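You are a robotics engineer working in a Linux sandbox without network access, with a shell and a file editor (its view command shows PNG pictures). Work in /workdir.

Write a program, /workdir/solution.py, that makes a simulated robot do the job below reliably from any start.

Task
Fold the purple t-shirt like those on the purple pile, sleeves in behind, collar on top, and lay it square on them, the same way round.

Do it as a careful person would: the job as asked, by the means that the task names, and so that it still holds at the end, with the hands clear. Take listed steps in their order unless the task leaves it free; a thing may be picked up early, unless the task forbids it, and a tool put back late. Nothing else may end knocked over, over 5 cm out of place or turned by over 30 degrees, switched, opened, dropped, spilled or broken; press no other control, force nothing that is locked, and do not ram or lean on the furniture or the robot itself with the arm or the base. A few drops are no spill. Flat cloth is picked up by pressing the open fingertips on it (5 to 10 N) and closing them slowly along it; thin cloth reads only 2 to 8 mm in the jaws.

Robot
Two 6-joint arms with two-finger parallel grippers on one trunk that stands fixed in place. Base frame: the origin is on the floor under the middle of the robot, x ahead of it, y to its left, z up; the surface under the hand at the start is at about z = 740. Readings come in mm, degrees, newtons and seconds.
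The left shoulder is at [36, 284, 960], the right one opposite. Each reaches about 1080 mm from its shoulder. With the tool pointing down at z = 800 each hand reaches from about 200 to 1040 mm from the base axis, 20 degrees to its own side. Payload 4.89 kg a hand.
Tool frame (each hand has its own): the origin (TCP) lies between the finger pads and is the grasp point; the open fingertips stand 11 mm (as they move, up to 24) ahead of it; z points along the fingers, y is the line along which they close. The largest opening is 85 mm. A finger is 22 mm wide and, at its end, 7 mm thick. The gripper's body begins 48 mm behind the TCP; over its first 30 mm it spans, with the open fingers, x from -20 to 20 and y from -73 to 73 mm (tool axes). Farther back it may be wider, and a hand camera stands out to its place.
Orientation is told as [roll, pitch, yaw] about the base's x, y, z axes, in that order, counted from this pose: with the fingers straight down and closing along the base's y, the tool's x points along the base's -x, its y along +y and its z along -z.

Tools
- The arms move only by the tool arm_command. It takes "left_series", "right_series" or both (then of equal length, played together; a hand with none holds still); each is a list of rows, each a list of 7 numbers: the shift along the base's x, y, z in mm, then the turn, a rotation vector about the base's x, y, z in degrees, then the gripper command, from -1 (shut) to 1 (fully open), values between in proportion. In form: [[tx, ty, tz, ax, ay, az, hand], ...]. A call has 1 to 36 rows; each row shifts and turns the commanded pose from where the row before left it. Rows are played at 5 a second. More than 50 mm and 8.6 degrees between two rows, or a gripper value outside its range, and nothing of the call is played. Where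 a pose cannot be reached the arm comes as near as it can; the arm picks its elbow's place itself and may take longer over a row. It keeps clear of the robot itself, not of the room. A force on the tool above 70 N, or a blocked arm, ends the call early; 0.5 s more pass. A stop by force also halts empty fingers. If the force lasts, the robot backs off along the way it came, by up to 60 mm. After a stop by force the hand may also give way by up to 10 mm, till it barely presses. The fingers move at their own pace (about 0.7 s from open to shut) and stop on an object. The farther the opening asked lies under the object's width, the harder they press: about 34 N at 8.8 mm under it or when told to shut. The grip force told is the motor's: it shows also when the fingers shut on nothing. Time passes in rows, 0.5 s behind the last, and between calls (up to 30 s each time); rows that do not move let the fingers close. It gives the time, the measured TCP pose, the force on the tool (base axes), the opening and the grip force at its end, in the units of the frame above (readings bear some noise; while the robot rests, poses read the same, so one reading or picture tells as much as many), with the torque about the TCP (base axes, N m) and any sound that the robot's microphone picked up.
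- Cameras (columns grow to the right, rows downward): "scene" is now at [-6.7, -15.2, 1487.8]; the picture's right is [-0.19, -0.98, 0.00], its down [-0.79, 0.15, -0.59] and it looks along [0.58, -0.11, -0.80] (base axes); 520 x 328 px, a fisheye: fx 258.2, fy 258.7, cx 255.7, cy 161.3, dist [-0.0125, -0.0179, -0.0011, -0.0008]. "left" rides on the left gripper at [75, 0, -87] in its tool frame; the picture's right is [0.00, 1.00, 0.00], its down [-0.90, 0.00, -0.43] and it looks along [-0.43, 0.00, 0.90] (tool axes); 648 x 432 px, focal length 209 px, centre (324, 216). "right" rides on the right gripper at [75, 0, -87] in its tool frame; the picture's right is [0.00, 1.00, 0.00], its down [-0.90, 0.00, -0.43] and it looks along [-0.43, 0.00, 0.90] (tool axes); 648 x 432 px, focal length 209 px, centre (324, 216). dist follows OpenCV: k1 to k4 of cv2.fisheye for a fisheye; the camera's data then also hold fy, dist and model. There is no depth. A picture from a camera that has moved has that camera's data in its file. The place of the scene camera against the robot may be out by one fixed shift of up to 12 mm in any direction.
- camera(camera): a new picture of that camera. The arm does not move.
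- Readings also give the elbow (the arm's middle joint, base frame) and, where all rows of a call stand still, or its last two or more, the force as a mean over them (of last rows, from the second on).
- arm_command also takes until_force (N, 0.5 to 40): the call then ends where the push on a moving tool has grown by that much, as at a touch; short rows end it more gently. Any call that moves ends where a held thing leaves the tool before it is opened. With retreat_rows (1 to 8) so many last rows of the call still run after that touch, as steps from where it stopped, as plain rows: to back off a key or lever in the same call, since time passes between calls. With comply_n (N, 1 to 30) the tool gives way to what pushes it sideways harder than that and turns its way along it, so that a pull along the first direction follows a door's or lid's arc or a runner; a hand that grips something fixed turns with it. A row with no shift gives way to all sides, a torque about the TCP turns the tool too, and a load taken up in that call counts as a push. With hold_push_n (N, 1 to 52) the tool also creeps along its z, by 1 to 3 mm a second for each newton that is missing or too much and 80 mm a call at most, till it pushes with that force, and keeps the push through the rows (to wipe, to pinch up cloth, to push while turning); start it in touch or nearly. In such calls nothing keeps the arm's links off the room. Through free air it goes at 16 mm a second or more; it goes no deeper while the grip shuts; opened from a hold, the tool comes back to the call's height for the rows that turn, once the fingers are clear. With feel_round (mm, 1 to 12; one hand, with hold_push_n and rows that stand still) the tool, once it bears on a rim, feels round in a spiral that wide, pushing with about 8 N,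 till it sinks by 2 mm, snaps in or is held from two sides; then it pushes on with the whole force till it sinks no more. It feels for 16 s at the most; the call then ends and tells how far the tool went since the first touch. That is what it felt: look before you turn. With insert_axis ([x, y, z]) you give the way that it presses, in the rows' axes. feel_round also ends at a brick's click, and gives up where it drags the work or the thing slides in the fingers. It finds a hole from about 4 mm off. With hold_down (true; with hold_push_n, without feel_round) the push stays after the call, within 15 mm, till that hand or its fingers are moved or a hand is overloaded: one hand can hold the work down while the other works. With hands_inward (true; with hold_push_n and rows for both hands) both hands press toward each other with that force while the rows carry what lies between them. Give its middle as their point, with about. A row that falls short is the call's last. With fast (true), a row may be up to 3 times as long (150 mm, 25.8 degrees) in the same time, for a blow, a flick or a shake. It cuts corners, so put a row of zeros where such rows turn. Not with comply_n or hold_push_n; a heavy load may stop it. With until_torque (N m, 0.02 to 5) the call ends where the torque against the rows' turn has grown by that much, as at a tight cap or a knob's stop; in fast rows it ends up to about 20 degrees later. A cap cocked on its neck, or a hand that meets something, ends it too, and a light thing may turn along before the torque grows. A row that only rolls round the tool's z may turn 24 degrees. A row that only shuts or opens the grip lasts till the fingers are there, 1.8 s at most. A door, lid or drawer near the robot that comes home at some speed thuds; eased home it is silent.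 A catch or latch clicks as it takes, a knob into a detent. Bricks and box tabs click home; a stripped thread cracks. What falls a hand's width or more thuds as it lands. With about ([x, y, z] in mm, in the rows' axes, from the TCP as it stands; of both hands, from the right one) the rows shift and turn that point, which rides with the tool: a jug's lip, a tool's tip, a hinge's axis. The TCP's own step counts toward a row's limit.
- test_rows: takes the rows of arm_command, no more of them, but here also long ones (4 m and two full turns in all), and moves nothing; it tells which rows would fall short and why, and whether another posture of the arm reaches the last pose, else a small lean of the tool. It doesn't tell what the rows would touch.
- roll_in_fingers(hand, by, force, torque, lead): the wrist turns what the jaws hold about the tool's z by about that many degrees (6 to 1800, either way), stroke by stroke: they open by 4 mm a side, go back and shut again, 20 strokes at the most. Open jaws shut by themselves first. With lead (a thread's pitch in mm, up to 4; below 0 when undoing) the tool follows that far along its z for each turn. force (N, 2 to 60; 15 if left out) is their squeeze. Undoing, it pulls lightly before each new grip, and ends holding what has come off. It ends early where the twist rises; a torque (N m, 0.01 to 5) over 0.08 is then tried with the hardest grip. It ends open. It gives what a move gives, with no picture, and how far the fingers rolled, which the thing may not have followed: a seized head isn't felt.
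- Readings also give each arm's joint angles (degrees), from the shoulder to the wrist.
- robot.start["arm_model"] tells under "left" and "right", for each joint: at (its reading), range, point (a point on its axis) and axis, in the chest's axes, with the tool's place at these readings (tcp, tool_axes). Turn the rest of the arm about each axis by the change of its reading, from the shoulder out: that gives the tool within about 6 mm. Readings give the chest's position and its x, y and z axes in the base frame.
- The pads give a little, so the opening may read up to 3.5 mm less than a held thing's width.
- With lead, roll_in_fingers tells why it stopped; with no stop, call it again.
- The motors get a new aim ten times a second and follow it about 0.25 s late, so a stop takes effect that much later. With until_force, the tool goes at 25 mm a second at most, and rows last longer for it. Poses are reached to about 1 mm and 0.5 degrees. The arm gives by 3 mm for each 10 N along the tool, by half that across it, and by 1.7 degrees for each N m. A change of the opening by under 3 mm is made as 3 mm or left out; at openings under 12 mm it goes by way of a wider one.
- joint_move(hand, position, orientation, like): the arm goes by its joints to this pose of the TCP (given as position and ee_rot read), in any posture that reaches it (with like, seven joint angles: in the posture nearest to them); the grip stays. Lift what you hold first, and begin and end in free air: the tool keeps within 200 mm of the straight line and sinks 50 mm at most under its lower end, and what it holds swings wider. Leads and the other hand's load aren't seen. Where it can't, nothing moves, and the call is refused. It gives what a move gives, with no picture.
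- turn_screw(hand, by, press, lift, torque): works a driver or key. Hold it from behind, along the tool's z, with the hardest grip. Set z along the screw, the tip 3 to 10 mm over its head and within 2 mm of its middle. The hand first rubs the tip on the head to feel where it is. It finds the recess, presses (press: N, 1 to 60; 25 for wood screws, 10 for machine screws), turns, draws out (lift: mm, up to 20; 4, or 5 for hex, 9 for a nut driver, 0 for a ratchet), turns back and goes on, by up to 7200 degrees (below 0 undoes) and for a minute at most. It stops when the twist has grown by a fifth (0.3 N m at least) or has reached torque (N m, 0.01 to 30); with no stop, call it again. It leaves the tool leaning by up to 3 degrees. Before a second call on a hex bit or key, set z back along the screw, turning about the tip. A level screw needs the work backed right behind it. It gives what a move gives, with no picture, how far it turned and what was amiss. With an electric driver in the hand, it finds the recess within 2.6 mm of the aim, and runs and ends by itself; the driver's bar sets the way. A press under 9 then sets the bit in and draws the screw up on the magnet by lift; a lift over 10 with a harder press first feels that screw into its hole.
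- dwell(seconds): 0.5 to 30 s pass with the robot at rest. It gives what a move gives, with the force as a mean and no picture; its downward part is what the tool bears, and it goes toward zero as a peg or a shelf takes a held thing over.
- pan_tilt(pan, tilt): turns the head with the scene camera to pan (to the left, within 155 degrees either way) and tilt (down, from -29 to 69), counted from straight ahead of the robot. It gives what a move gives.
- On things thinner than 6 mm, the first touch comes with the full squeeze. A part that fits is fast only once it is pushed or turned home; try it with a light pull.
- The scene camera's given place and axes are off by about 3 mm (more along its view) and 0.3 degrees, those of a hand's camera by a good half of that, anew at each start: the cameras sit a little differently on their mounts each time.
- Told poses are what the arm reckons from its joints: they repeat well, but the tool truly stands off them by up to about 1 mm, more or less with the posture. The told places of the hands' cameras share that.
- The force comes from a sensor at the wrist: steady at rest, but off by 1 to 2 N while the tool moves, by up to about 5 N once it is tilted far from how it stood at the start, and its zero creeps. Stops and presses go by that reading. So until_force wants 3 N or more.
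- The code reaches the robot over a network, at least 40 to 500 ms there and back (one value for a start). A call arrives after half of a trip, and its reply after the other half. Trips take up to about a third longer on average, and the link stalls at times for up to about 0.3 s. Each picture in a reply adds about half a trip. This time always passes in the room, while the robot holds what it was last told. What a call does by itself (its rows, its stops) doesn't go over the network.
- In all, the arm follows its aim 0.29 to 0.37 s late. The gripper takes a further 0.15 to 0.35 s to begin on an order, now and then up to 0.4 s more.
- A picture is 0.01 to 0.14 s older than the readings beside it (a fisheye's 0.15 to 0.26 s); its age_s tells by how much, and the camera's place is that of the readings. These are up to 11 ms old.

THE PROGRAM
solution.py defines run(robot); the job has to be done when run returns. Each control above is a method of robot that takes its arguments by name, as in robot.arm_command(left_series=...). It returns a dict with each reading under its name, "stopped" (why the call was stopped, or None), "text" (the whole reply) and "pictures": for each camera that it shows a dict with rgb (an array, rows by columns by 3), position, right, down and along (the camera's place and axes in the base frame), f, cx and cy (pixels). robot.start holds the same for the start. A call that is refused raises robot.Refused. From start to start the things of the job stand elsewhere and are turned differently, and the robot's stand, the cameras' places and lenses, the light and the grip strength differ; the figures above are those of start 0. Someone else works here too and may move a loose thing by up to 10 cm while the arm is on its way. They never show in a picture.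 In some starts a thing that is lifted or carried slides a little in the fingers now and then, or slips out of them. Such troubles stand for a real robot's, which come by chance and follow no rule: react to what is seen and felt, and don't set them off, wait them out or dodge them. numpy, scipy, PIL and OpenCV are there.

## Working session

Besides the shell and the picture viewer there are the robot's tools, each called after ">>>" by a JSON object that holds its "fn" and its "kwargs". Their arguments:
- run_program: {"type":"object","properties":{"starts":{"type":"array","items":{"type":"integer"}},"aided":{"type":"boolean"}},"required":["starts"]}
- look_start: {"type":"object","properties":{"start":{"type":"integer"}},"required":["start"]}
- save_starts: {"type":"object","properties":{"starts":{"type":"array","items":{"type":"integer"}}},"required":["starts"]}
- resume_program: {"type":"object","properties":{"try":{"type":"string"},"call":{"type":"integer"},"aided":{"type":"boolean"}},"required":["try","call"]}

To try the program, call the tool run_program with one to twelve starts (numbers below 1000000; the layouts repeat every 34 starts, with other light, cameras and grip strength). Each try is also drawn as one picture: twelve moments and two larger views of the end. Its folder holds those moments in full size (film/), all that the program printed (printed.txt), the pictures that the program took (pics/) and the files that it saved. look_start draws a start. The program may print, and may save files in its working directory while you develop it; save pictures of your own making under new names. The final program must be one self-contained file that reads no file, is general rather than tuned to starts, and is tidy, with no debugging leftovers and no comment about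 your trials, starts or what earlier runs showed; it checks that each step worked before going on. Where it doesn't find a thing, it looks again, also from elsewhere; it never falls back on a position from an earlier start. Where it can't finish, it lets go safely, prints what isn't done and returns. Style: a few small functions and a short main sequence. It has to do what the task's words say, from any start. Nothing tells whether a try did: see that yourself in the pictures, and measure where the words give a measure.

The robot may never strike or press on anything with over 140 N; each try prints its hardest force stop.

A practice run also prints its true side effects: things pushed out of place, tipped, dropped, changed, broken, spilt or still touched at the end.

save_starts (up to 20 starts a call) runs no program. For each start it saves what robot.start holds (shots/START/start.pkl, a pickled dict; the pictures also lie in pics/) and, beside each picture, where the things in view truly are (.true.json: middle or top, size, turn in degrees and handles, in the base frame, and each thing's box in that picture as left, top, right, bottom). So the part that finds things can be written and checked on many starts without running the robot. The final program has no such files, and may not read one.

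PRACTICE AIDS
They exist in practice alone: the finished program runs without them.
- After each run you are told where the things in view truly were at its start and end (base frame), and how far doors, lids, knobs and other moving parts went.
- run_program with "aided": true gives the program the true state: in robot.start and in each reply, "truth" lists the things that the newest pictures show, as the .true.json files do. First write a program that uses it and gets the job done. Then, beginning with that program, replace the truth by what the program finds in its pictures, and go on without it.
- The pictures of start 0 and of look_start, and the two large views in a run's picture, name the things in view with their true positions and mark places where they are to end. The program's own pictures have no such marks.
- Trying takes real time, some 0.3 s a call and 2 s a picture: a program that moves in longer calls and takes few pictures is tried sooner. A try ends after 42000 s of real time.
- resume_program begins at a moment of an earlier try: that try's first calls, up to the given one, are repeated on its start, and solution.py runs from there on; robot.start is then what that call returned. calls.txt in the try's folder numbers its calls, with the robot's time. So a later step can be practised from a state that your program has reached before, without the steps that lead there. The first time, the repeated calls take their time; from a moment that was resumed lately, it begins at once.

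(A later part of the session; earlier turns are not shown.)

```bash
cd /workdir && cat src/d_arms.py src/e_plan.py
```

```text
# ---------------------------------------------------------------- the arms

SIDE = {"left": 1, "right": -1}
BASE = {hand: np.array([60.0, 420.0 * side]) for hand, side in SIDE.items()}
SHOULDER_Z, UPPER_ARM, FOREARM, WRIST_OFFSET, WRIST_LINK = 960.0, 425.0, 392.0, 134.0, 100.0
HAND_LENGTH, FINGERTIP, WIDE_OPEN = 264.0, 22.0, 85.0
ARM_SPAN = (170.0, 803.0)                   # from the shoulder to the forearm's end
UPRIGHT_REACH, FULL_REACH = 895.0, 1035.0   # along the table, with the hand upright and leaning outward


class Pose(namedtuple("Pose", "point yaw lean opening")):
    """Where the fingertips are, the hand's turn, the way it leans (degrees along x and y), the jaws' opening."""

    def rotation(self):
        return (Rotation.from_rotvec([self.lean[1], -self.lean[0], 0], degrees=True)
                * Rotation.from_euler("z", self.yaw, degrees=True))

    def pointing(self):
        angle = np.radians(np.linalg.norm(self.lean))
        return np.append(unit(self.lean) * np.sin(angle), -np.cos(angle))

    def tcp(self):
        return self.point - FINGERTIP * self.pointing()

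    def blend(self, other, part):
        return Pose(*(a + (b - a) * part for a, b in zip(self[:3], other[:3])), other.opening)

    def shifted(self, x=0.0, y=0.0, z=0.0):
        return self._replace(point=self.point + (x, y, z))


def arm_heading(hand, point):
    """The direction of the upright plane in which the arm lies when its wrist is over the point."""
    offset = point[:2] - BASE[hand]
    return bearing(offset) + SIDE[hand] * np.degrees(np.arcsin(WRIST_OFFSET / max(np.linalg.norm(offset), 140)))


def arm_span(hand, pose):
    """How far the forearm's end has to be from the shoulder for this pose."""
    pointing = pose.pointing()
    wrist = pose.point - HAND_LENGTH * pointing
    outward = along(arm_heading(hand, wrist))
    wrist = wrist - WRIST_LINK * unit(np.cross(pointing, np.append(across(outward), 0)))
    return np.hypot(max((wrist[:2] - BASE[hand]) @ outward, 0), wrist[2] - SHOULDER_Z)


def reaching(hand, spot, height, yaw, opening=0.0, lean=(0, 0), outward=None):
    """The pose at that height over the table, leaning otherwise than asked only where the arm's length needs it."""
    point = np.append(spot, TABLE_Z + height)
    heading = arm_heading(hand, point)
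    asked = Pose(point, heading + np.clip(yaw - heading, -160, 160), np.asarray(lean, float), opening)
    most = np.interp(height, [0, 150], [40, 70]) * np.sign(arm_span(hand, asked) - ARM_SPAN[0])
    utmost = asked._replace(lean=most * along(heading if outward is None else outward))
    poses = (asked.blend(utmost, part) for part in np.linspace(0, 1, 36))
    return next((pose for pose in poses if ARM_SPAN[0] <= arm_span(hand, pose) <= ARM_SPAN[1]), utmost)


def pinching(hand, grip, others, turn):
    """Both fingertips on the table, the camera away from the other hand, the wrist free for the turn to come."""
    heading, reach = arm_heading(hand, grip.spot), distance(grip.spot, BASE[hand])
    liked, freedom = heading, np.interp(reach, [UPRIGHT_REACH, FULL_REACH], [60, 10])
    if reach < UPRIGHT_REACH:
        crowd = sum(400 * unit(other - grip.spot) / distance(other, grip.spot) for other in others)
        away = np.clip(wrap(bearing(along(heading) + crowd) - heading), -60, 60)
        liked, freedom = heading + (away if abs(turn) < 30 else np.clip(-turn / 2, -70, 70)), 90
    yaw = liked + np.clip(wrap(bearing(grip.inward) + 90 - liked, 180), -freedom, freedom)
    outward = yaw if abs(yaw - heading) < 61 else heading
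    pose = reaching(hand, grip.spot, 0, yaw, grip.opening, grip.dip * grip.inward, outward)
    return pose.shifted(z=11 * np.sin(np.radians(np.linalg.norm(pose.lean))))


def swing(spots):
    """How far the line through both hands' spots is turned from lying square in front of the robot."""
    return wrap(bearing(spots["left"] - spots["right"]) - 90)


def between(start, end, part):
    """The hands' poses part of the way along; two hands swing round each other instead of cutting the corner."""
    poses = {hand: start[hand].blend(end[hand], part) for hand in start}
    if len(poses) < 2:
        return poses
    first, now, last = ({hand: stop[hand].point[:2] for hand in HANDS} for stop in (start, poses, end))
    angle = np.interp(part, [0, 1], [swing(first), swing(last)])
    width = np.interp(part, [0, 1], [distance(*first.values()), distance(*last.values())])
    missing = width * along(angle + 90) - (now["left"] - now["right"])
    return {hand: pose.shifted(*SIDE[hand] * missing / 2) for hand, pose in poses.items()}


def row_to(start, end):
    """The row of arm_command that takes a hand from one pose to another."""
    turn = (end.rotation() * start.rotation().inv()).as_rotvec(degrees=True)
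    return [*(end.tcp() - start.tcp()), *turn, 2 * end.opening / WIDE_OPEN - 1]


def rows_between(start, end, step):
    """The fewest rows that take the hands from start to end by at most step mm and 8 degrees a row."""
    for count in itertools.count(1):
        path = [between(start, end, i / count) for i in range(count + 1)]
        rows = {hand: np.array([row_to(a[hand], b[hand]) for a, b in itertools.pairwise(path)]) for hand in start}
        every = np.vstack(list(rows.values()))
        yaw = max(abs(end[hand].yaw - start[hand].yaw) for hand in start) / count
        if distance(every[:, :3], 0).max() <= step and max(yaw, *distance(every[:, 3:6], 0)) <= 8:
            return rows


class Arms:
    """Moves the two hands and the head, and keeps track of where they are."""

    def __init__(self, robot):
        self.robot, self.pan, self.let_go_at = robot, 0.0, []
        self.pose = {hand: Pose(None, 0.0, None, WIDE_OPEN) for hand in HANDS}
        self.read(robot.start)

    def read(self, reply):
        """Takes the hands' poses from a reply; the openings stay those that were asked for."""
        self.reply = reply
        for hand, last in self.pose.items():
            rotation = Rotation.from_euler("xyz", reply[hand + "_ee_rot"], degrees=True)
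            pointing = rotation.apply([0, 0, -1])
            lean = unit(pointing[:2]) * np.degrees(np.arccos(min(1.0, -pointing[2])))
            upright = Rotation.from_rotvec([lean[1], -lean[0], 0], degrees=True).inv() * rotation
            point = reply[hand + "_position"] + FINGERTIP * pointing
            heading = arm_heading(hand, point)
            yaw = heading + wrap(upright.as_rotvec(degrees=True)[2] - heading)
            self.pose[hand] = Pose(point, yaw, lean, last.opening)

    def play(self, series, **options):
        """Sends rows for the hands named; tells whether all of them were played."""
        for first in range(0, max(map(len, series.values())), 36):
            part = {hand: np.array(rows[first:first + 36], float).tolist() for hand, rows in series.items()}
            try:
                self.read(self.robot.arm_command(**{hand + "_series": rows for hand, rows in part.items()}, **options))
            except self.robot.Refused:
                return False
            for hand, rows in part.items():
                self.pose[hand] = self.pose[hand]._replace(opening=(rows[-1][6] + 1) * WIDE_OPEN / 2)
            if self.reply["stopped"]:
                return False
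        return True

    def move(self, *stops, step=48.0, **options):
        """Takes the hands through the stops, each a pose for one or both of them; tells whether they got there."""
        at = {hand: self.pose[hand] for hand in HANDS if any(hand in stop for stop in stops)}
        legs = []
        for stop in stops:
            legs.append(rows_between(at, {**at, **stop}, step))
            at.update(stop)
        played = self.play({hand: np.vstack([leg[hand] for leg in legs]) for hand in at}, **options)
        return played and all(distance(self.pose[hand].point, pose.point) < 25 for hand, pose in at.items())

    def jaws(self, openings, **options):
        """Rows that stand still, one for each of a hand's openings."""
        rows = {hand: [[0] * 6 + [2 * mm / WIDE_OPEN - 1] for mm in series] for hand, series in openings.items()}
        return self.play(rows, **options)

    def to(self, spots, height, turn=0.0, lean=(0, 0)):
        """A stop with the hands over these spots at one height or one each, their jaws as they are."""
        return {hand: reaching(hand, spot, level, self.pose[hand].yaw + turn, self.pose[hand].opening, lean)
                for (hand, spot), level in zip(spots.items(), np.broadcast_to(height, len(spots)))}

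    def spots(self, hands=HANDS):
        return {hand: self.pose[hand].point[:2] for hand in hands}

    def height(self, hand):
        return self.pose[hand].point[2] - TABLE_Z

    def holding(self, least=0.6):
        """The hands that are shut on at least so much."""
        return [hand for hand in HANDS if self.pose[hand].opening == 0 and self.reply[hand + "_opening"] > least]

    def held_near(self, point):
        """Whether a hand last let go of the cloth about here."""
        return any(distance(point, spot) < 60 for spot in self.let_go_at)

    def leeway(self):
        """By how much the checks are eased, as the time for the job runs out."""
        return np.interp(self.reply["clock"], [0.75 * PATIENCE, PATIENCE], [1, 1.6])

    def turn_head(self, pan):
        self.pan = float(pan)
        self.robot.pan_tilt(pan=self.pan, tilt=47)

    def picture(self, camera):
        return self.robot.camera(camera=camera)["pictures"][camera]


# ---------------------------------------------------------------- where to work

TOO_AWKWARD = 8.0                   # the cost beyond which a hold is not tried
FOLD_LINE = 102.0                   # from the shirt's middle to the creases along its sides
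CORNER = 82.0                       # from its middle to where the hands hold it once the sides are in
SLIDES = (0, 75, 150, 225, 300)     # by how much the strip may be drawn along before it is halved
GIRTH = np.array([105, 105, 145, 100, 55, 55, 60, 60], np.float32)  # an arm's radius along its skeleton

# How the shirt hangs from two hands: about how far they are apart, its depth, and how far it stands out beside them.
Hang = namedtuple("Hang", "width depth margin")
BY_SHOULDERS, BY_SIDE, BY_HEM, BY_ANY = HANGS = (Hang(220, 455, 110), Hang(430, 400, 50), Hang(300, 490, 90),
                                                 Hang(300, 510, 40))


def strain(hand, spots, reach=FULL_REACH):
    """How awkward it is for the hand to reach the spots: nothing when near, a lot when it cannot."""
    way = distance(spots, BASE[hand])
    return (np.maximum(way - reach + 160, 0) / 160) ** 2 + np.maximum(way - reach, 0) / 2 + np.maximum(330 - way, 0) / 20


def skeleton(hand, spots, height):
    """Points from the shoulder to the gripper with the hand over the spots: their spots (complex) and their heights."""
    offset = ((spots - BASE[hand]) @ (1, 1j)).astype(np.complex64)
    way = np.maximum(np.abs(offset), 250)
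    outward = offset / way * np.exp(1j * SIDE[hand] * np.arcsin(WRIST_OFFSET / way))
    tip = np.sqrt(way ** 2 - WRIST_OFFSET ** 2) + 1j * np.float32(TABLE_Z + height - SHOULDER_Z)
    wrist = tip - WRIST_LINK + 1j * np.float32(HAND_LENGTH)
    span = np.minimum(np.abs(wrist), ARM_SPAN[1])
    wrist = wrist / np.abs(wrist) * span
    rise = np.arccos((UPPER_ARM ** 2 + span ** 2 - FOREARM ** 2) / (2 * UPPER_ARM * span))
    elbow, flange = UPPER_ARM * wrist / span * np.exp(1j * rise), wrist + WRIST_LINK
    flat = np.stack([elbow / 3, elbow * 2 / 3, elbow, (elbow + wrist) / 2, wrist, wrist, flange, (flange + tip) / 2], -1)
    inward = np.float32([1, 1, 1, 0, 0, 1, 1, 1]) * WRIST_OFFSET * SIDE[hand]
    return np.complex64(BASE[hand] @ (1, 1j)) + outward[..., None] * (flat.real - 1j * inward), flat.imag


def clearance(left, right, height=0):
    """The gap between the arms with their hands over these spots."""
    (a, a_up), (b, b_up) = skeleton("left", left, height), skeleton("right", right, height)
    gaps = np.hypot(np.abs(a[..., None] - b[..., None, :]), a_up[..., None] - b_up[..., None, :])
    return (gaps - GIRTH[:, None] - GIRTH).min((-1, -2))


def tightness(gap):
    return (np.maximum(25 - gap, 0) / 25) ** 2 + np.maximum(-gap, 0) / 2


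def pair_strain(left, right, height=0, reach=FULL_REACH):
    """How awkward it is for both hands at once, which also have to keep clear of each other's arms."""
    gap = np.minimum(clearance(left, right, height), clearance(left, right, max(height, 180)) + 15)
    return strain("left", left, reach) + strain("right", right, reach) + tightness(gap)


def pile_strain(pile):
    """How awkward it is to take or lay a folded shirt there."""
    return pair_strain(*pile.place([(80, CORNER), (80, -CORNER)]), 60)


class Bench:
    """The table and the pile on it, and the best places there for each step.

    The pile has a home, where it has to end; a dock, the nearest place at which both hands reach it; and, where room
    is short, a place to be parked at while the shirt is being folded. Costs are reckoned for all spots of the table at
    once, through a function "at" that places the shirt's own coordinates at each of them.
    """

    def __init__(self, table, pile):
        self.table, self.pile = table, pile
        self.laden = False              # whether the shirt has been laid on the pile
        self.loose = np.empty((0, 2))   # the outline of the shirt, if it lies on the table
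        self.hangs = []                 # how it has been hung up since it was last folded
        away = np.sign(table.own(pile.centre)[0]), np.sign(table.own((0, 0))[1])
        self.room = Box(table.place(np.multiply(away, 1000)), table.heading, table.length + 2000, table.width + 2000)
        own = np.mgrid[-table.length / 2:table.length / 2:25, -table.width / 2:table.width / 2:25]
        spots = table.place(own.reshape(2, -1).T)
        self.spots = spots[np.minimum(strain("left", spots), strain("right", spots)) < 30]
        self.make_home(pile)

    def make_home(self, pile):
        """Chooses the dock and the parking place for a pile that has to end there."""
        shifted = (pile.moved((0, shift)) for shift in range(0, 500, 25))
        self.home, self.dock = pile, next((box for box in shifted if pile_strain(box) < 4), pile)
        self.park, cramp = None, self.plan_round(pile)
        if cramp > 14:
            to_wall = along(pile.heading + wrap(self.table.heading + 90 - pile.heading, 180))
            behind = pile._replace(centre=pile.centre - (self.room.outside(pile.centre) + 300) * to_wall)
            self.park = behind if self.plan_round(behind) < cramp - 3 else None
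            self.plan_round(pile)

    def plan_round(self, pile):
        """Plans the work with the pile standing there; gives how cramped it then is."""
        self.pile = pile
        self.plans = {(hand, side): self.plan_folds(hand, side) for hand in HANDS for side in (1, -1)}
        self.lays = {(hang, side): self.plan_lay(hang, hang.width, side)[0] for hang in HANGS for side in (1, -1)}
        return min(cost for cost, _ in self.plans.values()) + np.mean(list(self.lays.values()))

    def note_pile(self, pile):
        """Takes in where the pile was seen, if it was; where someone else has put it, that is its home."""
        if pile and distance(pile.centre, self.pile.centre) > 35:
            self.make_home(pile._replace(centre=self.home.centre + pile.centre - self.pile.centre))
            self.plan_round(pile)
        self.pile = pile or self.pile

    def lane(self, goal):
        """The ground that the pile sweeps on its way to the goal."""
        size = np.abs(self.pile.own(goal.centre)) + FOLDED_SIZE
        return Box((self.pile.centre + goal.centre) / 2, self.pile.heading, *size)

    def near_wall(self, *spots):
        """The cost of hands over the spots, as walls may stand behind the table and at the end away from the pile."""
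        return sum(np.maximum(self.room.outside(spot) + 135, 0) / 2 for spot in spots)

    def cover(self, at, lengthwise, crosswise, pile=None):
        """The cost of cloth covering a rectangle of own coordinates: nothing well on the table, clear of the pile."""
        ticks = (np.linspace(low, high, int(abs(high - low) / 70) + 2) for low, high in (lengthwise, crosswise))
        spots = np.array([at(a, b) for a, b in itertools.product(*ticks)])
        from_edge = np.minimum(-self.table.outside(spots), -self.room.outside(spots) - 70)
        from_pile = (pile or self.pile).outside(spots)
        return ((np.clip(70 - np.minimum(from_edge, from_pile - 25), 0, 70) / 40) ** 2
                + np.maximum(-from_edge, 0) / 6 + np.maximum(-from_edge - 60, 0) / 2
                + np.maximum(25 - from_pile, 0) / 2 + np.maximum(-from_pile, 0)).max(0)

    def best(self, headings, cost):
        """The least of cost(heading, at) over the headings and the table's spots, and the frame that has it."""
        found = []
        for heading in headings:
            costs = cost(heading, lambda *own: Box(self.spots, heading).place(own))
            found.append((costs.min(), Box(self.spots[costs.argmin()], heading)))
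        return min(found, key=lambda entry: entry[0])

    def halving(self, at, slide):
        """The cost of sliding a strip along itself, collar first, and folding it in half there."""
        def corners(lengthwise, height=0, reach=FULL_REACH):
            pair = at(lengthwise, -CORNER), at(lengthwise, CORNER)
            return pair_strain(*pair, height, reach) + self.near_wall(*pair)

        return (corners(440) + corners(425 + slide, 75) + 2 * corners(25 + slide, 0, 990) + slide / 200
                + self.cover(at, (slide, slide + 255), (-FOLD_LINE, FOLD_LINE), self.lane(self.dock)))

    def plan_folds(self, shoulder_hand, side):
        """Where to lay the shirt face down, that side still open, so that all further folds are within reach."""
        def cost(heading, at):
            def pair(upper, lower):
                return (at(upper[0], upper[1] * side), at(lower[0], lower[1] * side))[::SIDE[shoulder_hand]]

            def ends(upper, lower, height=0):
                return pair_strain(*pair(upper, lower), height) + self.near_wall(*pair(upper, lower))

            first_side = (ends((435, 280), (16, 280), 380) + ends((435, -FOLD_LINE), (16, -FOLD_LINE))
                          + tightness(clearance(*pair((435, -FOLD_LINE - 115), (16, -FOLD_LINE - 115)), 30)))
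            second_side = ends((345, 240), (22, 155)) + ends((350, -10), (22, 65))
            in_half = np.min([self.halving(at, slide) for slide in SLIDES[::2]], 0)
            room = (self.cover(at, (0, 465), (-FOLD_LINE * side, 169 * side))
                    + self.cover(at, (265, 360), (210 * side, 256 * side)))
            return first_side + second_side + in_half + room + (wrap(heading + 180 - self.pile.heading) / 120) ** 2

        return self.best(180 - SIDE[shoulder_hand] * np.arange(0, 81, 10), cost)

    def drawback(self, shoulder_hand, sides=(1, -1)):
        """How much worse than need be the folding goes with the shoulder in that hand."""
        return min(self.plans[shoulder_hand, side][0] for side in sides) - min(cost for cost, _ in self.plans.values())

    def next_strain(self, hang, at, side):
        """How awkward the next hold is likely to be once the shirt is laid out."""
        if hang is BY_SIDE:
            return pair_strain(at(255, 210 * side), at(255, -210 * side))
        if hang is BY_ANY:
            return pair_strain(at(420, 150 * side), at(420, -150 * side))
        costs = []
        for line in (FOLD_LINE, -FOLD_LINE):
            shoulder, hem = (at(a, line) for a in ((0, 430) if hang is BY_SHOULDERS else (430, 0)))
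            costs.append(np.minimum(pair_strain(shoulder, hem) + self.drawback("left"),
                                    pair_strain(hem, shoulder) + self.drawback("right")))
        return np.minimum(costs, 12).mean(0)

    def plan_lay(self, hang, width, side):
        """The cost of laying out the hanging shirt, and where; side 1 trails it away from the robot."""
        half, start = width / 2, hang.depth + 10

        def cost(_, at):
            first, middle, last = ((at(a, side * half), at(a, -side * half)) for a in (start, start / 2, 0))
            return (pair_strain(*first, start, 1000) + pair_strain(*last) + self.near_wall(*first, *last)
                    + tightness(np.minimum(clearance(*middle, start / 2), clearance(*last, 130)) - 15)
                    + self.cover(at, (0, min(hang.depth, 460)), (-half - hang.margin, half + hang.margin))
                    + np.minimum(self.next_strain(hang, at, side), 12))

        return self.best(90 * (1 - side) + np.arange(-75, 76, 15), cost)
```

```bash
cd /workdir && cat src/f_steps.py src/g_spread.py
```

```text
# ---------------------------------------------------------------- looking

def stand_back(arms, hands=HANDS):
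    """Draws the hands back to their own sides, one by one if the arms are in each other's way."""
    stop = {hand: reaching(hand, BASE[hand] + (380, 30 * SIDE[hand]), 420, 0, WIDE_OPEN) for hand in hands}
    if not arms.move(stop):
        for hand in [*hands] * 2:
            arms.move({hand: stop[hand]})


def overhead(hand, spot, height):
    """The pose from which the hand's camera looks down on the spot and on what lies inward of it."""
    offset = spot - BASE[hand]
    spot = BASE[hand] + unit(offset) * np.clip(np.linalg.norm(offset), 330, 870)
    return reaching(hand, spot, height, -90 * SIDE[hand], WIDE_OPEN)


def pile_from_above(arms, expected, radius):
    """The pile as the right hand's camera sees it, if it is that near to where it is expected."""
    arms.move({"right": overhead("right", expected.centre + (0, 30), 250)})
    return find_pile(arms.picture("right"), expected.centre, radius)


def survey(arms):
    """Finds the table and the pile, turning the head until it has."""
    pictures = list(arms.robot.start["pictures"].values())
    for pan in (0, -40, 40):
        arms.turn_head(pan)
        pictures.insert(0, arms.picture("scene"))
        table = find_table(pictures)
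        pile = next(filter(None, (find_pile(picture, np.array([600.0, 0.0]), 800) for picture in pictures)), None)
        if table and pile:
            stand_back(arms, ["left"])
            return Bench(table, pile_from_above(arms, pile, 150) or pile)
        stand_back(arms)
    raise GiveUp("the table or the pile was not found")


def locate(arms, bench):
    """Roughly where the loose shirt lies, as the head's camera sees it; None if it is not beside the pile."""
    grid = Grid((800, 0), 900, 5.0)
    free = (bench.pile.outside(grid.points) > 40) & (bench.table.outside(grid.points) < 0)
    for pan in (None, -40, 40):
        if pan:
            stand_back(arms)
            arms.turn_head(pan)
        cloth, _ = cloth_masks(grid.view(arms.picture("scene"), TABLE_Z + 15), grid.step)
        parts = blobs(cloth & free, 6000 / grid.step ** 2)
        if parts:
            return grid.points[parts[0]].mean(0)
    return None


def pictures_from_above(arms, centre):
    stop = {hand: overhead(hand, centre + (0, 130 * SIDE[hand]), 430) for hand in HANDS}
    if not arms.move(stop):
        stand_back(arms)
        arms.move(stop)
    return [arms.picture(hand) for hand in HANDS]


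def look(arms, bench, centre, thickness=4):
    """The loose shirt from above, with both hands' cameras."""
    for _ in range(4):
        sight = sight_of(pictures_from_above(arms, centre), bench, centre, thickness)
        if not sight:
            break
        if abs(sight.centre[1] - centre[1]) < 120:
            bench.loose = sight.outline
            return sight
        centre = sight.centre
    raise Trouble("the shirt is not where it was left")


def print_faces_robot(arms, bench):
    """Whether the head's camera sees the print on the shirt that hangs between the hands."""
    picture = arms.picture("scene")
    below = (arms.pose["left"].point + arms.pose["right"].point) / 2 - (0, 0, 170)
    pixel = project(picture, below[None])[0, ::-1]
    purple = is_purple(picture["rgb"])
    parts = blobs(morph(purple, cv2.MORPH_OPEN, 1), 300)
    if not parts:
        raise Trouble("no shirt hangs between the hands")
    shirt = min(parts, key=lambda part: distance(np.argwhere(part), pixel).min())
    pale = np.uint8(is_pale(picture["rgb"], shirt, 1))
    pile = project(picture, np.column_stack([bench.pile.corners(), [TABLE_Z + PILE_HEIGHT] * 4]))
    if np.abs(pile).max() < 1000:
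        cv2.fillConvexPoly(pale, np.int32(pile), 0)
    return (pale & ~purple & ndimage.binary_fill_holes(morph(shirt, cv2.MORPH_CLOSE, 4))).sum() > 50


# ---------------------------------------------------------------- handling cloth

# What the shut jaws read at most with nothing, one layer, and the upper half of a folded shirt between them.
NO_CLOTH, ONE_LAYER, UPPER_HALF = 1.0, 2.3, 6.8


def spots_of(grips):
    return {hand: grips[hand].spot for hand in HANDS}


def try_pinch(arms, grips, thickness, push, turn):
    """Presses open fingertips on the cloth and closes them; gives how much each hand then holds."""
    poses = {hand: pinching(hand, grip, [grips[other].spot for other in grips if other != hand], turn)
             for hand, grip in grips.items()}
    above = {hand: reaching(hand, pose.point[:2], 120, pose.yaw, pose.opening) for hand, pose in poses.items()}
    if not arms.move(above, {hand: pose.shifted(z=thickness + 2) for hand, pose in poses.items()}):
        raise Trouble("the hands were stopped on their way to the cloth")
    openings = {hand: [grip.opening] * 3 + [0] for hand, grip in grips.items()}
    arms.jaws(openings, hold_push_n=push, insert_axis=[0, 0, -1])
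    return {hand: arms.reply[hand + "_opening"] for hand in grips}


def pinch(arms, grips, thickness=6.0, push=7, turn=0.0):
    if min(try_pinch(arms, grips, thickness, push, turn).values()) < NO_CLOTH:
        raise Missed("a pinch missed the cloth")


def carry(arms, *stops, **options):
    """A move with cloth in the hands, which has to be there still at its end."""
    held = arms.holding()
    if not arms.move(*stops, **options) or arms.holding() != held:
        raise Trouble("the cloth slipped, or a hand was stopped")


def release(arms, hands=HANDS, opening=34.0):
    """Opens the jaws and draws the fingers out of the cloth along themselves."""
    arms.let_go_at = list(arms.spots(hands).values())
    arms.jaws({hand: [opening] for hand in hands})
    back = {hand: arms.pose[hand].shifted(*-35 * arms.pose[hand].pointing()) for hand in hands}
    arms.move(back, {hand: reaching(hand, pose.point[:2], pose.point[2] - TABLE_Z + 80, pose.yaw, opening)
                     for hand, pose in back.items()})


def lay_strip(arms, bench, hand):
    """Hangs the shirt from one hand and lays it out in a line, both ends within reach; gives where it then lies."""
    def cost(_, at):
        held, free, start = at(0, 0), at(480, 0), at(500, 0)
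        return (strain(hand, held) + strain(hand, start, 930) + bench.near_wall(held, start)
                + np.minimum(pair_strain(held, free), pair_strain(free, held)) + bench.cover(at, (0, 500), (-90, 90)))

    _, frame = bench.best(range(0, 360, 20), cost)
    carry(arms, arms.to(arms.spots([hand]), max(250, arms.height(hand))),
          *(arms.to({hand: frame.place((a, 0))}, height) for a, height in ((500, 590), (60, 60), (0, 15))))
    release(arms, [hand])
    return frame.place((250, 0))


def let_go(arms, bench):
    """Puts down whatever is still held after a step has failed, and lifts the hands."""
    for _ in range(3):
        aloft = [hand for hand in arms.holding() if arms.height(hand) > 100]
        try:
            if len(aloft) == 1:
                free = [hand for hand in HANDS if hand not in aloft]
                release(arms, free)
                stand_back(arms, free)
                lay_strip(arms, bench, aloft[0])
                return
            if aloft:
                carry(arms, arms.to(arms.spots(), 70))
            break
        except Trouble:
            continue
    release(arms)


# ---------------------------------------------------------------- spreading

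FACE_DOWN = 12.0            # the cost of laying the shirt out with its back up
SHOULDER_HOLD = (448, 112)
WAD_AREA = 55000            # the most that the shirt covers when it is crumpled or folded


def landmark(arms, sight, frame, wanted, beyond, side):
    """The point of the outline that stands for a wanted point of the pattern, and how doubtful it is."""
    point = sight.nearest(frame.place(np.multiply(beyond, (1, side))))
    gap = distance(point, frame.place(np.multiply(wanted, (1, side))))
    rumpled = sight.creases(Box(point, 0, 120, 120))
    return point, gap / 25 + 4 * rumpled + 3 * (arms.held_near(point) and (gap > 18 or rumpled > 0.3))


def known_holds(arms, sight, frame):
    """Holds by the shoulders and the hem's corners: for each its doubt, its hang and its two points."""
    shoulders = [landmark(arms, sight, frame, SHOULDER_HOLD, SHOULDER_HOLD, side) for side in (1, -1)]
    corners = [landmark(arms, sight, frame, HEM_CORNER, (-45, 215), side) for side in (1, -1)]
    sides = [(BY_SIDE, 1.5, pair) for pair in zip(shoulders, corners)]
    for hang, doubt, pair in [(BY_SHOULDERS, 1, shoulders), (BY_HEM, 0, corners), *sides]:
        points, doubts = zip(*pair)
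        yield doubt + sum(doubts) + 4 * all(map(arms.held_near, points)), hang, points


def blind_holds(arms, sight):
    """Holds for a shape that tells little: a wad by its ends, else a long edge that was not held last."""
    if sight.area < WAD_AREA:
        spans = distance(sight.outline[:, None], sight.outline)
        yield 8, BY_ANY, sight.outline[list(np.unravel_index(spans.argmax(), spans.shape))]
    corners = cv2.approxPolyDP(cv2.convexHull(np.float32(sight.outline)), 28, True)[:, 0].astype(float)
    for points in zip(corners, np.roll(corners, 1, 0)):
        yield 13 - min(distance(*points), 400) / 100 + 2 * sum(map(arms.held_near, points)) ** 2, BY_ANY, points


def prospect(bench, sight, hang, grips):
    """The cost of what follows a hold: little room to lay the shirt face up or to fold it, or a hang that repeats."""
    left, right = spots_of(grips).values()
    face_up = int(np.sign(across(left - right) @ (left - sight.centre))) * (1 if sight.chest else -1)
    cramp = np.clip(bench.lays[hang, face_up] - bench.lays[hang, -face_up], 0, FACE_DOWN) / 4
    drawback = min(bench.drawback(next(iter(grips))), 6) if hang is BY_SIDE else 0
    return cramp + drawback + 1.2 * bench.hangs[-4:].count(hang) + abs(swing(spots_of(grips))) / 300


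def holds(arms, bench, sight, frame):
    """The hangs and grips that are within reach, the most promising first."""
    candidates = list(blind_holds(arms, sight))
    if sight.area > 70000 and (sight.chest or sight.support(frame) > 560):
        candidates += known_holds(arms, sight, frame)
    found = []
    for (doubt, hang, points), hands in itertools.product(candidates, (HANDS, HANDS[::-1])):
        grips = {hand: sight.grip(point, 30 if hang is BY_SHOULDERS else 40) for hand, point in zip(hands, points)}
        spots = spots_of(grips).values()
        if pair_strain(*spots) + bench.near_wall(*spots) / 2 < TOO_AWKWARD and distance(*spots) > 175:
            found.append((doubt + pair_strain(*spots) / 4 + prospect(bench, sight, hang, grips), hang, grips))
    found.sort(key=lambda entry: entry[0])
    say("holds", [(round(d, 1), h.depth) for d, h, _ in found[:5]])
    return [entry[1:] for entry in found]


def hang_up(arms, bench, height, lift=150, widest=620):
    """Lifts the shirt in front of the head's camera and draws it just taut; gives the distance of the hands."""
    def cost(_, at):
        return (pair_strain(at(0, 230), at(0, -230), height, 980) + bench.cover(at, (-60, 60), (-230, 230))
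                + (distance(at(0, 0), (620, 100)) / 200) ** 2)

    _, frame = bench.best((-15, 0, 15), cost)
    slack, taut = ({hand: frame.place((0, SIDE[hand] * width / 2)) for hand in HANDS}
                   for width in (distance(*arms.spots().values()) - 15, widest))
    carry(arms, arms.to(arms.spots(), lift), arms.to(slack, height, swing(slack) - swing(arms.spots())))
    if abs(arms.pan - bearing(frame.centre)) > 20:
        arms.turn_head(bearing(frame.centre))
    arms.move(arms.to(taut, height), step=12, until_force=3.5)
    if len(arms.holding()) < 2:
        raise Trouble("the cloth slipped")
    return distance(*arms.spots().values()) - 8


def lay_out(arms, bench, hang, width):
    """Lays the hanging shirt down, trailing behind the hands, face up if there is room; gives where it then lies."""
    face_up = -1 if print_faces_robot(arms, bench) else 1
    plans = {side: bench.plan_lay(hang, width, side) for side in (1, -1)}
    side = min(plans, key=lambda side: plans[side][0] + FACE_DOWN * (side != face_up))
    frame, start = plans[side][1], hang.depth + 10
    say("lay", round(plans[side][0], 1), frame, side, face_up, width)
    path = [({hand: frame.place((a, side * SIDE[hand] * width / 2)) for hand in HANDS}, height)
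            for a, height in ((start, start + 30), (start, start + 30), (60, 35), (0, 10))]
    turn = swing(path[0][0]) - swing(arms.spots())
    carry(arms, *(arms.to(spots, height, turn) for spots, height in path), step=45)
    release(arms)
    return frame.place((220, 0))


def take_apart(arms, bench, box, level):
    """Takes a folded shirt at that level up by its upper half alone and lays it out; gives where it then lies."""
    openings = dict.fromkeys(HANDS, 28)
    for lengthwise in (70, 50, 70, 35, 0):
        grips = {hand: Grip(box.place((lengthwise, SIDE[hand] * CORNER)), box.axes()[0], openings[hand])
                 for hand in HANDS}
        caught = try_pinch(arms, grips, level + 20, 6, -box.heading)
        say("apart reads", list(caught.values()), list(openings.values()))
        if not lengthwise or all(NO_CLOTH < mm < UPPER_HALF for mm in caught.values()):
            break
        release(arms)
        openings = {hand: max(openings[hand] + 9 * (mm <= NO_CLOTH) - 5 * (mm >= UPPER_HALF), 16)
                    for hand, mm in caught.items()}
    width = hang_up(arms, bench, BY_SHOULDERS.depth + 50, level + 400, 2 * CORNER + 15)
    return lay_out(arms, bench, BY_SHOULDERS, width)


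def draw_near(arms, bench, sight):
    """Brings a shirt that only one hand reaches to where both do; gives where it then lies."""
    hand, point = min(itertools.product(HANDS, sight.outline[::4]),
                      key=lambda entry: strain(*entry) + bench.near_wall(entry[1]))
    stand_back(arms, [other for other in HANDS if other != hand])
    pinch(arms, {hand: sight.grip(point)})
    return lay_strip(arms, bench, hand)


def spread_once(arms, bench, sight, frame, mishaps):
    """Takes the shirt up and lays it out more open, in another way after mishaps; gives where it then lies."""
    if sight.chest and sight.area < WAD_AREA and mishaps == 1:
        packet = sight.box(wrap(sight.chest.heading), *PACKET_SIZE)
        if pile_strain(packet) < TOO_AWKWARD / 2:
            return take_apart(arms, bench, packet, 0)
    ways = holds(arms, bench, sight, frame)[mishaps // 2:]
    if not ways:
        return draw_near(arms, bench, sight)
    hang, grips = ways[0]
    bench.hangs.append(hang)
    pinch(arms, grips, turn=-swing(spots_of(grips)))
    return lay_out(arms, bench, hang, hang_up(arms, bench, hang.depth + 50))
```

```bash
cd /workdir && cat src/h_fold.py src/i_pile.py src/j_main.py
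```

```text
# ---------------------------------------------------------------- folding

NECK_LINE, HEM_LINE = 104, 114  # from the shirt's middle to the pinches for the first side
STRIP_SIZE = (460.0, 207.0)     # of the shirt with both sides folded in
OVERLAP = 12                    # by how much the collar is laid beyond the hem


def side_grips(sight, frame, side, deeper):
    """The pinches at the shoulder's and the hem's end of a side's fold line, and that side's faults (1 is much)."""
    neck_part, hem_part = stretch((430, -30), (500, 125), side), stretch((-5, 60), (130, 180), side)
    neck, hem = sight.settle(frame, NECK, 20), sight.settle(frame, hem_part, 5)
    shoulder = neck.place((sight.edge(neck, 0, NECK_LINE * side) - 17, NECK_LINE * side))
    corner = hem.place((-sight.edge(hem, 180, -HEM_LINE * side), HEM_LINE * side))
    faults = np.array([(1 - sight.follows(neck, neck_part)) / 0.35,
                       (1 - sight.follows(hem, hem_part)) / 0.4,
                       distance(neck.own(corner), (0, HEM_LINE * side)) / 35,
                       abs(neck.own(sight.chest.place(MOON))[1]) / 22,
                       sight.creases(Box(frame.place((280, 65 * side)), frame.heading, 200, 130)) / 0.05,
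                       sight.creases(Box(frame.place((250, 0)), frame.heading, 260, 240)) / 0.2])
    say("side", side, faults.round(2))
    return (Grip(shoulder, neck.axes()[1], 28), scoop(corner, hem.axes()[0], 48 + deeper, 2)), faults


def fold_line(bench, sight, frame, leeway, deeper):
    """The side that is best fit for folding, and the hands' grips on it, the shoulder's first; None if neither is."""
    found = []
    for side in (1, -1) if sight.chest and sight.area > 115000 else ():
        ends, faults = side_grips(sight, frame, side, deeper)
        for hands in (HANDS, HANDS[::-1]):
            grips = dict(zip(hands, ends))
            spots = spots_of(grips).values()
            drawback = bench.drawback(hands[0], [side]) / max(1, len(bench.hangs) / 5)
            awkward = pair_strain(*spots) + bench.near_wall(*spots) / 2 + drawback
            if faults.max() < 1.15 * leeway and awkward < TOO_AWKWARD:
                found.append((awkward + 10 * faults.mean(), side, grips))
    return min(found, key=lambda entry: entry[0])[1:] if found else None


def fold_first_side(arms, bench, side, grips):
    """Hangs the shirt from a fold line and lays it face down, the side beyond the line on top; gives its frame."""
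    shoulder_hand, hem_hand = grips
    _, place = bench.plans[shoulder_hand, side]
    say("plan", bench.plans[shoulder_hand, side][0], place, side, list(grips))
    bench.hangs.clear()
    held = {shoulder_hand: 10 + distance(*spots_of(grips).values()), hem_hand: 16}
    path = [({hand: place.place((a, b * side)) for hand, a in held.items()}, height, lean * side * place.axes()[1])
            for b, height, lean in ((282, 430, 0), (282, 400, 0), (-35, 65, 15), (-FOLD_LINE, 12, 25))]
    turn = swing(path[0][0]) - swing(spots_of(grips))
    pinch(arms, grips, turn=turn)
    say("op1 reads", [arms.reply[hand + "_opening"] for hand in grips])
    if hem_hand not in arms.holding(ONE_LAYER):
        raise Missed("only the upper layer of the hem was caught")
    carry(arms, arms.to(arms.spots(), 150), *(arms.to(spots, height, turn, lean) for spots, height, lean in path),
          step=42)
    release(arms, opening=24)
    return place


def crease_of(sight, place, side):
    """The frame along the first side's crease, from the hem's end on."""
    own = place.own(sight.outline)
    edge = own[(own[:, 0] > 40) & (own[:, 0] < 400) & (own[:, 1] * side < -30)]
    if len(edge) < 30:
        raise Trouble("the shirt does not lie as it was laid")
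    slope, offset = np.polyfit(*edge.T, 1)
    say("crease", round(slope, 3), round(offset), "bent", np.std(edge[:, 1] - slope * edge[:, 0]).round(1))
    if np.std(edge[:, 1] - slope * edge[:, 0]) > 9:
        raise Trouble("the first side is not folded straight")
    crease = Box(place.place((0, offset)), place.heading + bearing((1, slope)))
    return crease.moved((-np.median([sight.edge(crease, 180, -b * side) for b in (60, 110, 160)]), 0))


def open_side(sight, crease, side):
    """The shirt's frame by its neck, the open sleeve's tip, and how far along and out the open hem corner lies."""
    neck = sight.settle(crease.moved((0, FOLD_LINE * side)), stretch((430, -80), (500, 130), side), 50)
    tip = sight.nearest(neck.place((390, 330 * side)))
    hem = -sight.edge(crease, 180, -200 * side)
    seam = sight.edge(crease, 90 * side, -(hem + 22) * side)
    faults = (abs(crease.own(neck.place(NAPE))[1] * side - NECK_LINE) / 18, abs(seam - 245) / 45, abs(hem) / 36,
              sight.creases(Box(crease.place((230, 195 * side)), crease.heading, 380, 70)) / 0.13,
              distance(neck.own(tip) * (1, side), SLEEVE_TIP) / 70)
    say("second: nape", (crease.own(neck.place(NAPE)) * (1, side)).round(), "seam", round(seam), "hem", round(hem), "tip", neck.own(tip).round(), "faults", np.round(faults, 2))
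    if max(faults) > 1:
        raise Trouble("the open side does not lie flat")
    return neck, tip, hem, seam


def turn_over(arms, line, side, grips, ends):
    """Takes two points of a flap in an arc over the line, to their ends in its coordinates."""
    starts = line.own([grip.spot for grip in grips])
    hands = min((HANDS, HANDS[::-1]),
                key=lambda order: sum(pair_strain(*line.place(own)[::SIDE[order[0]]]) for own in (starts, ends)))
    say("grips", hands, starts.round().ravel(), ends.round().ravel())
    pinch(arms, dict(zip(hands, grips)))
    radii = np.maximum(np.abs(starts[:, 1]) - 15, 20)
    path = [(dict(zip(hands, line.place(starts + (ends - starts) * part))), 10 + rise * radii, lean)
            for part, rise, lean in ((0.12, 0.6, 0), (0.48, 0.9, 9), (0.85, 0.6, 21), (1, 0.2, 30), (1, 0.03, 30))]
    carry(arms, *(arms.to(spots, heights, 0, lean * side * line.axes()[1]) for spots, heights, lean in path), step=25)
    release(arms, opening=24)


def fold_second_side(arms, bench, place, side, deeper):
    """Takes the open side by the sleeve and at the hem and turns it over on to the back; gives the strip's frame."""
    sight = look(arms, bench, place.place((230, 50 * side)))
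    crease = crease_of(sight, place, side)
    neck, tip, hem, seam = open_side(sight, crease, side)
    width = np.clip(2 * side * crease.own(neck.place(NAPE))[1], 198, 212)
    line = crease.moved((0, width * side))
    grips = [sight.grip(tip, 34 + deeper),
             scoop(crease.place((hem + 22, seam * side)), -side * crease.axes()[1], 30 + deeper)]
    sleeve, corner = (grip.spot + grip.opening / 2 * grip.inward for grip in grips)
    mirrored = line.own([(sleeve + neck.place((366, 227 * side))) / 2, corner]) * (1, -1)
    narrower = np.clip(width - seam + 48, 4, width - 185)  # a hem flap under 48 mm would spring open again
    turn_over(arms, line, side, grips, mirrored + np.outer((10, 4 - 2 * narrower), (0, side)))
    return crease.moved((0, width / 2 * side))


def strip_of(sight, place):
    """The frame of the shirt with both sides folded in, from its hem on, and its length."""
    box = sight.box(place.heading, *STRIP_SIZE)
    widths = [sight.edge(box, 90, -a) + sight.edge(box, -90, a) for a in (-200, -100, 0, 100, 170)]
    say("strip", box, "out", box.outside(sight.outline).max().round(), "off", place.own(box.centre), "widths", np.round(widths))
    if abs(box.length - STRIP_SIZE[0]) > 30 or np.abs(np.subtract(widths, STRIP_SIZE[1])).max() > 30:
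        raise Trouble("the sides are not folded straight")
    return box.moved((-box.length / 2, 0))


def shoulder_grip(sight, strip, way, opening, deeper):
    """A slanting pinch of all the layers at the strip's shoulder on that side, and the point of it that is held."""
    offset = way * np.clip(sight.edge(strip, 90 * way, -415 * way) - 10, 78, 98)
    shoulder = strip.place((sight.edge(strip, 0, offset) - 6 - deeper, offset))
    inward = -along(strip.heading + 30 * way)
    return scoop(shoulder, inward, opening, 4), strip.own(shoulder + bite(opening) * inward)


def hem_of(arms, bench, expected):
    """Where the strip lies, from its hem on, as the hands' cameras see it while they hold the other end."""
    sight = sight_of([arms.picture(hand) for hand in HANDS], bench, expected.centre, 8, below_middle=200)
    edge = sight.outline[expected.own(sight.outline)[:, 0] < 130] if sight else []
    if len(edge) < 50:
        return expected
    box = snug(Box(expected.place((200, 0)), expected.heading, 400, STRIP_SIZE[1]), edge)
    end, near_end = expected.own(box.place([(-box.length / 2, 0), (40 - box.length / 2, 0)]))
    say("hem", np.round((end[0], near_end[1])), round(box.width), round(box.heading - expected.heading))
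    hem = expected.place(np.clip((end[0], near_end[1]), -40, 40))
    return Box(hem, expected.heading + wrap(bearing(expected.place((430, 0)) - hem) - expected.heading))


def fold_in_half(arms, bench, place, side, deeper):
    """Takes the strip by its shoulders, sleeves and all, and turns them over on to the hem; gives the packet's box."""
    sight = look(arms, bench, place.place((230, 0)), 8)
    strip = strip_of(sight, place)
    slide = min(SLIDES, key=lambda slide: bench.halving(lambda *own: strip.place(own), slide))
    slid, fold, grips, held = strip.moved((slide, 0)), (strip.length - OVERLAP) / 2, {}, {}
    for hand, way in zip(HANDS, (-1, 1)):
        grips[hand], held[hand] = shoulder_grip(sight, strip, way, 48 if way == side else 44, deeper)
    pinch(arms, grips, 10, 9)
    say("slide", slide, "held", held, "op3 reads", {hand: arms.reply[hand + "_opening"] for hand in HANDS}, "op2 side", HANDS[side > 0])

    def stop(frame, part, height, lean=0):
        spots = {hand: frame.place((fold + part * (a - fold), b)) for hand, (a, b) in held.items()}
        return arms.to(spots, height, 0, lean * frame.axes()[0])

    carry(arms, stop(strip, 0.95, 65), stop(slid, 0.94, 70), stop(slid, 0.6, 110), stop(slid, 0, 115), step=40)
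    hem = hem_of(arms, bench, slid)
    carry(arms, stop(hem, -0.6, 90, 15), stop(hem, -0.92, 50, 25), stop(hem, -1, 20, 25), step=40)
    release(arms, opening=24)
    return Box(hem.place((PACKET_SIZE[0] / 2, 0)), hem.heading + 180, *PACKET_SIZE)


# ---------------------------------------------------------------- the pile

THICKEST = 43.0         # the most that a neatly folded shirt stands above the pile
PACKET_OPENING = 64.0
PACKET_SLANT = 25.0     # jaws that slant by so much arch the collar between them, so that it does not droop
# How the packet is laid: how far short of their goal and how high the hands are, in lengths of it, and their lean.
LAYING = ((1, 1.25, 0), (0.98, 0.93, 0), (0.68, 0.78, 0), (0.3, 0.45, 4), (0.05, 0.2, 8), (-0.01, 0.08, 8), (0.02, 0, 8))


def nudge(arms, bench, way, shift):
    """Pushes the pile that way with the right hand's open fingertips, leaning under a shirt that lies on it."""
    behind = bench.pile.centre - (np.abs(bench.pile.axes() @ way) @ FOLDED_SIZE / 2 + 13) * way
    heading = arm_heading("right", behind)
    yaw, height, lean = heading + wrap(bearing(way) - heading, 180), 6 * bench.laden - 8, 25 * bench.laden * way
    start, end = (reaching("right", behind + part, height, yaw, WIDE_OPEN, lean) for part in (-40 * way, shift))
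    if arms.move({"right": start.shifted(z=140)}, {"right": start.shifted(z=80)}):
        arms.move({"right": start}, until_force=8)
    if distance(arms.pose["right"].point, start.point) < 15 and arms.move({"right": end}, step=18):
        bench.pile = bench.pile._replace(centre=bench.pile.centre + shift)
    back = arms.pose["right"].shifted(*-25 * way)
    if not arms.move({"right": back}, {"right": back.shifted(z=140)}):
        arms.move({"right": back.shifted(z=140)})


def push_pile(arms, bench, goal):
    """Slides the pile to the goal unless the loose shirt is in the way, looking at it before and after each push."""
    if distance(goal.centre, bench.pile.centre) <= 25 or (bench.lane(goal).outside(bench.loose) <= 30).any():
        return
    stand_back(arms, ["left"])
    for pushes_left in range(4, -1, -1):
        bench.pile = pile_from_above(arms, bench.pile, 250) or bench.pile
        say("pushed", bench.pile)
        error = -goal.own(bench.pile.centre)
        axis, most = np.abs(error).argmax(), np.abs(error).max()
        if most < 15 or not pushes_left:
            break
        way, aside = np.sign(error[axis]) * goal.axes()[axis], np.clip(error[1 - axis], -most / 6, most / 6)
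        nudge(arms, bench, way, most * way + aside * goal.axes()[1 - axis])
    bench.plan_round(bench.pile)


def faults_of(sight, box, leeway):
    """How a folded shirt falls short of filling the box like those on the pile; nothing if it does not."""
    if not sight or not sight.chest:
        return ["its print is not on top"]
    moon = box.own(sight.chest.place(MOON))
    sizes = {"its collar is out of place": max(abs(box.length / 2 - moon[0] - 168) / 20, abs(moon[1]) / 30),
             "it lies askew": abs(wrap(sight.chest.heading - box.heading)) / 28,
             "a part sticks out": box.outside(sight.outline).max() / 18,
             "it is not smooth": sight.creases(Box(box.place((-25, 0)), box.heading, 150, 170)) / 0.28}
    say("faults: moon", moon.round(), "turn", round(wrap(sight.chest.heading - box.heading)), "out", round(18 * sizes["a part sticks out"]), "creases", round(0.28 * sizes["it is not smooth"], 3))
    return [fault for fault, size in sizes.items() if size > leeway]


def take_packet(arms, sight, packet, opening):
    """Lifts the packet by all the layers at its two upper corners; gives the points of it that are held."""
    grips, held = {}, {}
    for hand, side in SIDE.items():
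        corner = np.array([min(sight.edge(packet, 0, side * CORNER) - 4, packet.length / 2 - 18), side * (CORNER + 14)])
        inward = -along(side * PACKET_SLANT)
        grips[hand] = scoop(packet.place(corner), inward @ packet.axes(), opening, 6)
        held[hand] = corner + bite(opening) * inward
    say("corners", {hand: held[hand] + bite(opening) * along(SIDE[hand] * PACKET_SLANT) for hand in HANDS})
    pinch(arms, grips, 16, 10)
    say("op4 reads", [arms.reply[hand + "_opening"] for hand in HANDS])
    depth = packet.length / 2 + np.mean([own[0] for own in held.values()])
    carry(arms, *(arms.to({hand: packet.place(own - (part * depth, 0)) for hand, own in held.items()}, rise * depth)
                  for part, rise in ((0.15, 0.6), (0.7, 1.05), (0.85, 1.5))), step=30)
    return held


def lay_packet(arms, bench, packet, held):
    """Carries the hanging packet to the pile and lays it on it, its fold first."""
    pile, depth = bench.pile, packet.length / 2 + np.mean([own[0] for own in held.values()])
    stops = [arms.to({hand: pile.place(own - (8 + part * depth, 0)) for hand, own in held.items()},
                     PILE_HEIGHT + 16 + rise * depth, wrap(pile.heading - packet.heading), -lean * pile.axes()[0])
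             for part, rise, lean in LAYING]
    bench.laden, bench.loose = True, np.empty((0, 2))
    carry(arms, stops[0], step=35)
    carry(arms, *stops, step=25)
    release(arms, opening=40)


def pat_down(arms, pile, lengthwise):
    """Flattens the two corners at one end of the shirt on the pile."""
    def pose(hand, height):
        spot = pile.place((lengthwise, SIDE[hand] * 78))
        splay = SIDE[hand] * 25 if distance(spot, BASE[hand]) < UPRIGHT_REACH else 0
        return reaching(hand, spot, PILE_HEIGHT + height, pile.heading + splay, 30)

    high, close, down = ({hand: pose(hand, height) for hand in HANDS} for height in (110, 45, 14))
    if arms.move(high, close):
        arms.move(down, step=10)
    arms.move(high)


def lay_on_pile(arms, bench, expected, deeper):
    """Looks the packet over, and takes it to the pile if it is fit for it."""
    sight = look(arms, bench, expected.centre, 14)
    packet = sight.box(expected.heading, *PACKET_SIZE)
    misfit = np.abs(np.subtract(packet[2:], PACKET_SIZE)).max()
    say("packet", packet, faults_of(sight, packet, arms.leeway()))
    if misfit > 22 * arms.leeway() or faults_of(sight, packet, arms.leeway()):
        raise Trouble("the shirt is not folded square")
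    push_pile(arms, bench, bench.dock)
    bench.note_pile(pile_from_above(arms, bench.pile, 150))
    say("pile", bench.pile)
    if pile_strain(bench.pile) > 2 * TOO_AWKWARD:
        raise Trouble("the pile is out of reach")
    lay_packet(arms, bench, packet, take_packet(arms, sight, packet, PACKET_OPENING + deeper / 2))
    for lengthwise in (78, -88):
        pat_down(arms, bench.pile, lengthwise)


def height_on_pile(arms, pile):
    """How high the cloth stands above the pile, as the left hand's camera sees it from the side."""
    ways = (along(bearing(pile.centre - BASE["left"]) - turn) for turn in range(0, 181, 10))
    way = next(way for way in ways if distance(pile.centre - 430 * way, BASE["left"]) > 325)
    pose = reaching("left", pile.centre - 190 * way, 115, bearing(way), WIDE_OPEN, 65 * way)
    arms.move({"left": pose.shifted(z=120)}, {"left": pose})
    picture = arms.picture("left")
    arms.move({"left": pose.shifted(z=200)})
    heights, offsets = np.mgrid[0:100, -150:150:2]
    screen = np.dstack([pile.centre + offsets[..., None] * across(way), TABLE_Z + PILE_HEIGHT + heights])
    profile = np.minimum.accumulate(morph(is_purple(sample(picture, screen)), cv2.MORPH_CLOSE, 8)).sum(0)
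    say("side view", profile[::6], np.percentile(profile, 95))
    return np.percentile(profile, 95)


def faults_on_pile(arms, bench):
    """What is amiss with the shirt on the pile, seen from above and from the side."""
    pile = bench.pile
    sight = sight_of(pictures_from_above(arms, pile.centre), bench, pile.centre, PILE_HEIGHT + 12, on_pile=True)
    faults = faults_of(sight, Box(pile.centre, pile.heading, *PILE_SIZE), arms.leeway())
    say("END", faults)
    if height_on_pile(arms, pile) > THICKEST * arms.leeway():
        faults.append("it is bunched up")
    return faults


# ---------------------------------------------------------------- the job

def persist(step, arms, *arguments):
    """Does a step, looking anew and pinching deeper if a pinch catches nothing."""
    for deeper in (0, 7):
        try:
            return step(arms, *arguments, deeper)
        except Missed:
            say("missed")
            release(arms)
    return step(arms, *arguments, 14)


def fetch(arms, bench):
    """Where the loose shirt lies; one that was badly laid on the pile is taken off it first."""
    centre = locate(arms, bench)
    if centre is not None:
        return centre
    if not bench.laden:
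        raise GiveUp("the loose shirt was not found")
    return take_apart(arms, bench, bench.pile, PILE_HEIGHT)


def make_room(arms, bench, sight):
    """Slides the pile to its parking place, if it has one."""
    bench.laden = bench.laden and bench.pile.outside(sight.points).min() < 45
    if bench.park:
        push_pile(arms, bench, bench.park)


def finish_and_stack(arms, bench, place, side):
    """Makes the other two folds and lays the shirt on the pile; tells whether it lies neatly there."""
    strip = persist(fold_second_side, arms, bench, place, side)
    packet = persist(fold_in_half, arms, bench, strip, side)
    persist(lay_on_pile, arms, bench, packet)
    faults = faults_on_pile(arms, bench)
    if faults and arms.leeway() > 1:
        raise GiveUp("the shirt lies on the pile, but " + " and ".join(faults))
    return not faults


def do_job(arms, bench):
    """Spreads the shirt out until it can be folded, and begins again until it lies neatly on the pile."""
    centre, mishaps = None, 0
    while arms.reply["clock"] < PATIENCE:
        try:
            sight = look(arms, bench, fetch(arms, bench) if centre is None else centre)
            frame, centre = sight.fit(), None
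            make_room(arms, bench, sight)
            say("LOOK", "area", sight.area, "support", round(sight.support(frame)), frame)
            line = mishaps < 2 and fold_line(bench, sight, frame, arms.leeway(), 10 * mishaps)
            if not line:
                centre, mishaps = spread_once(arms, bench, sight, frame, mishaps), 0
                continue
            place, mishaps = fold_first_side(arms, bench, *line), 0
            if finish_and_stack(arms, bench, place, line[0]):
                return
        except Trouble as trouble:
            say("TROUBLE", trouble)
            centre, mishaps = None, mishaps + 1
            let_go(arms, bench)
    raise GiveUp("the shirt could not be folded")


def run(robot):
    arms, bench = Arms(robot), None
    try:
        bench = survey(arms)
        do_job(arms, bench)
    except GiveUp as reason:
        print("Not done:", reason)
    if bench:
        push_pile(arms, bench, bench.home)
        if distance(bench.pile.centre, bench.home.centre) > 45:
            print("Not done: the pile is not back in its place")
    stand_back(arms)
```

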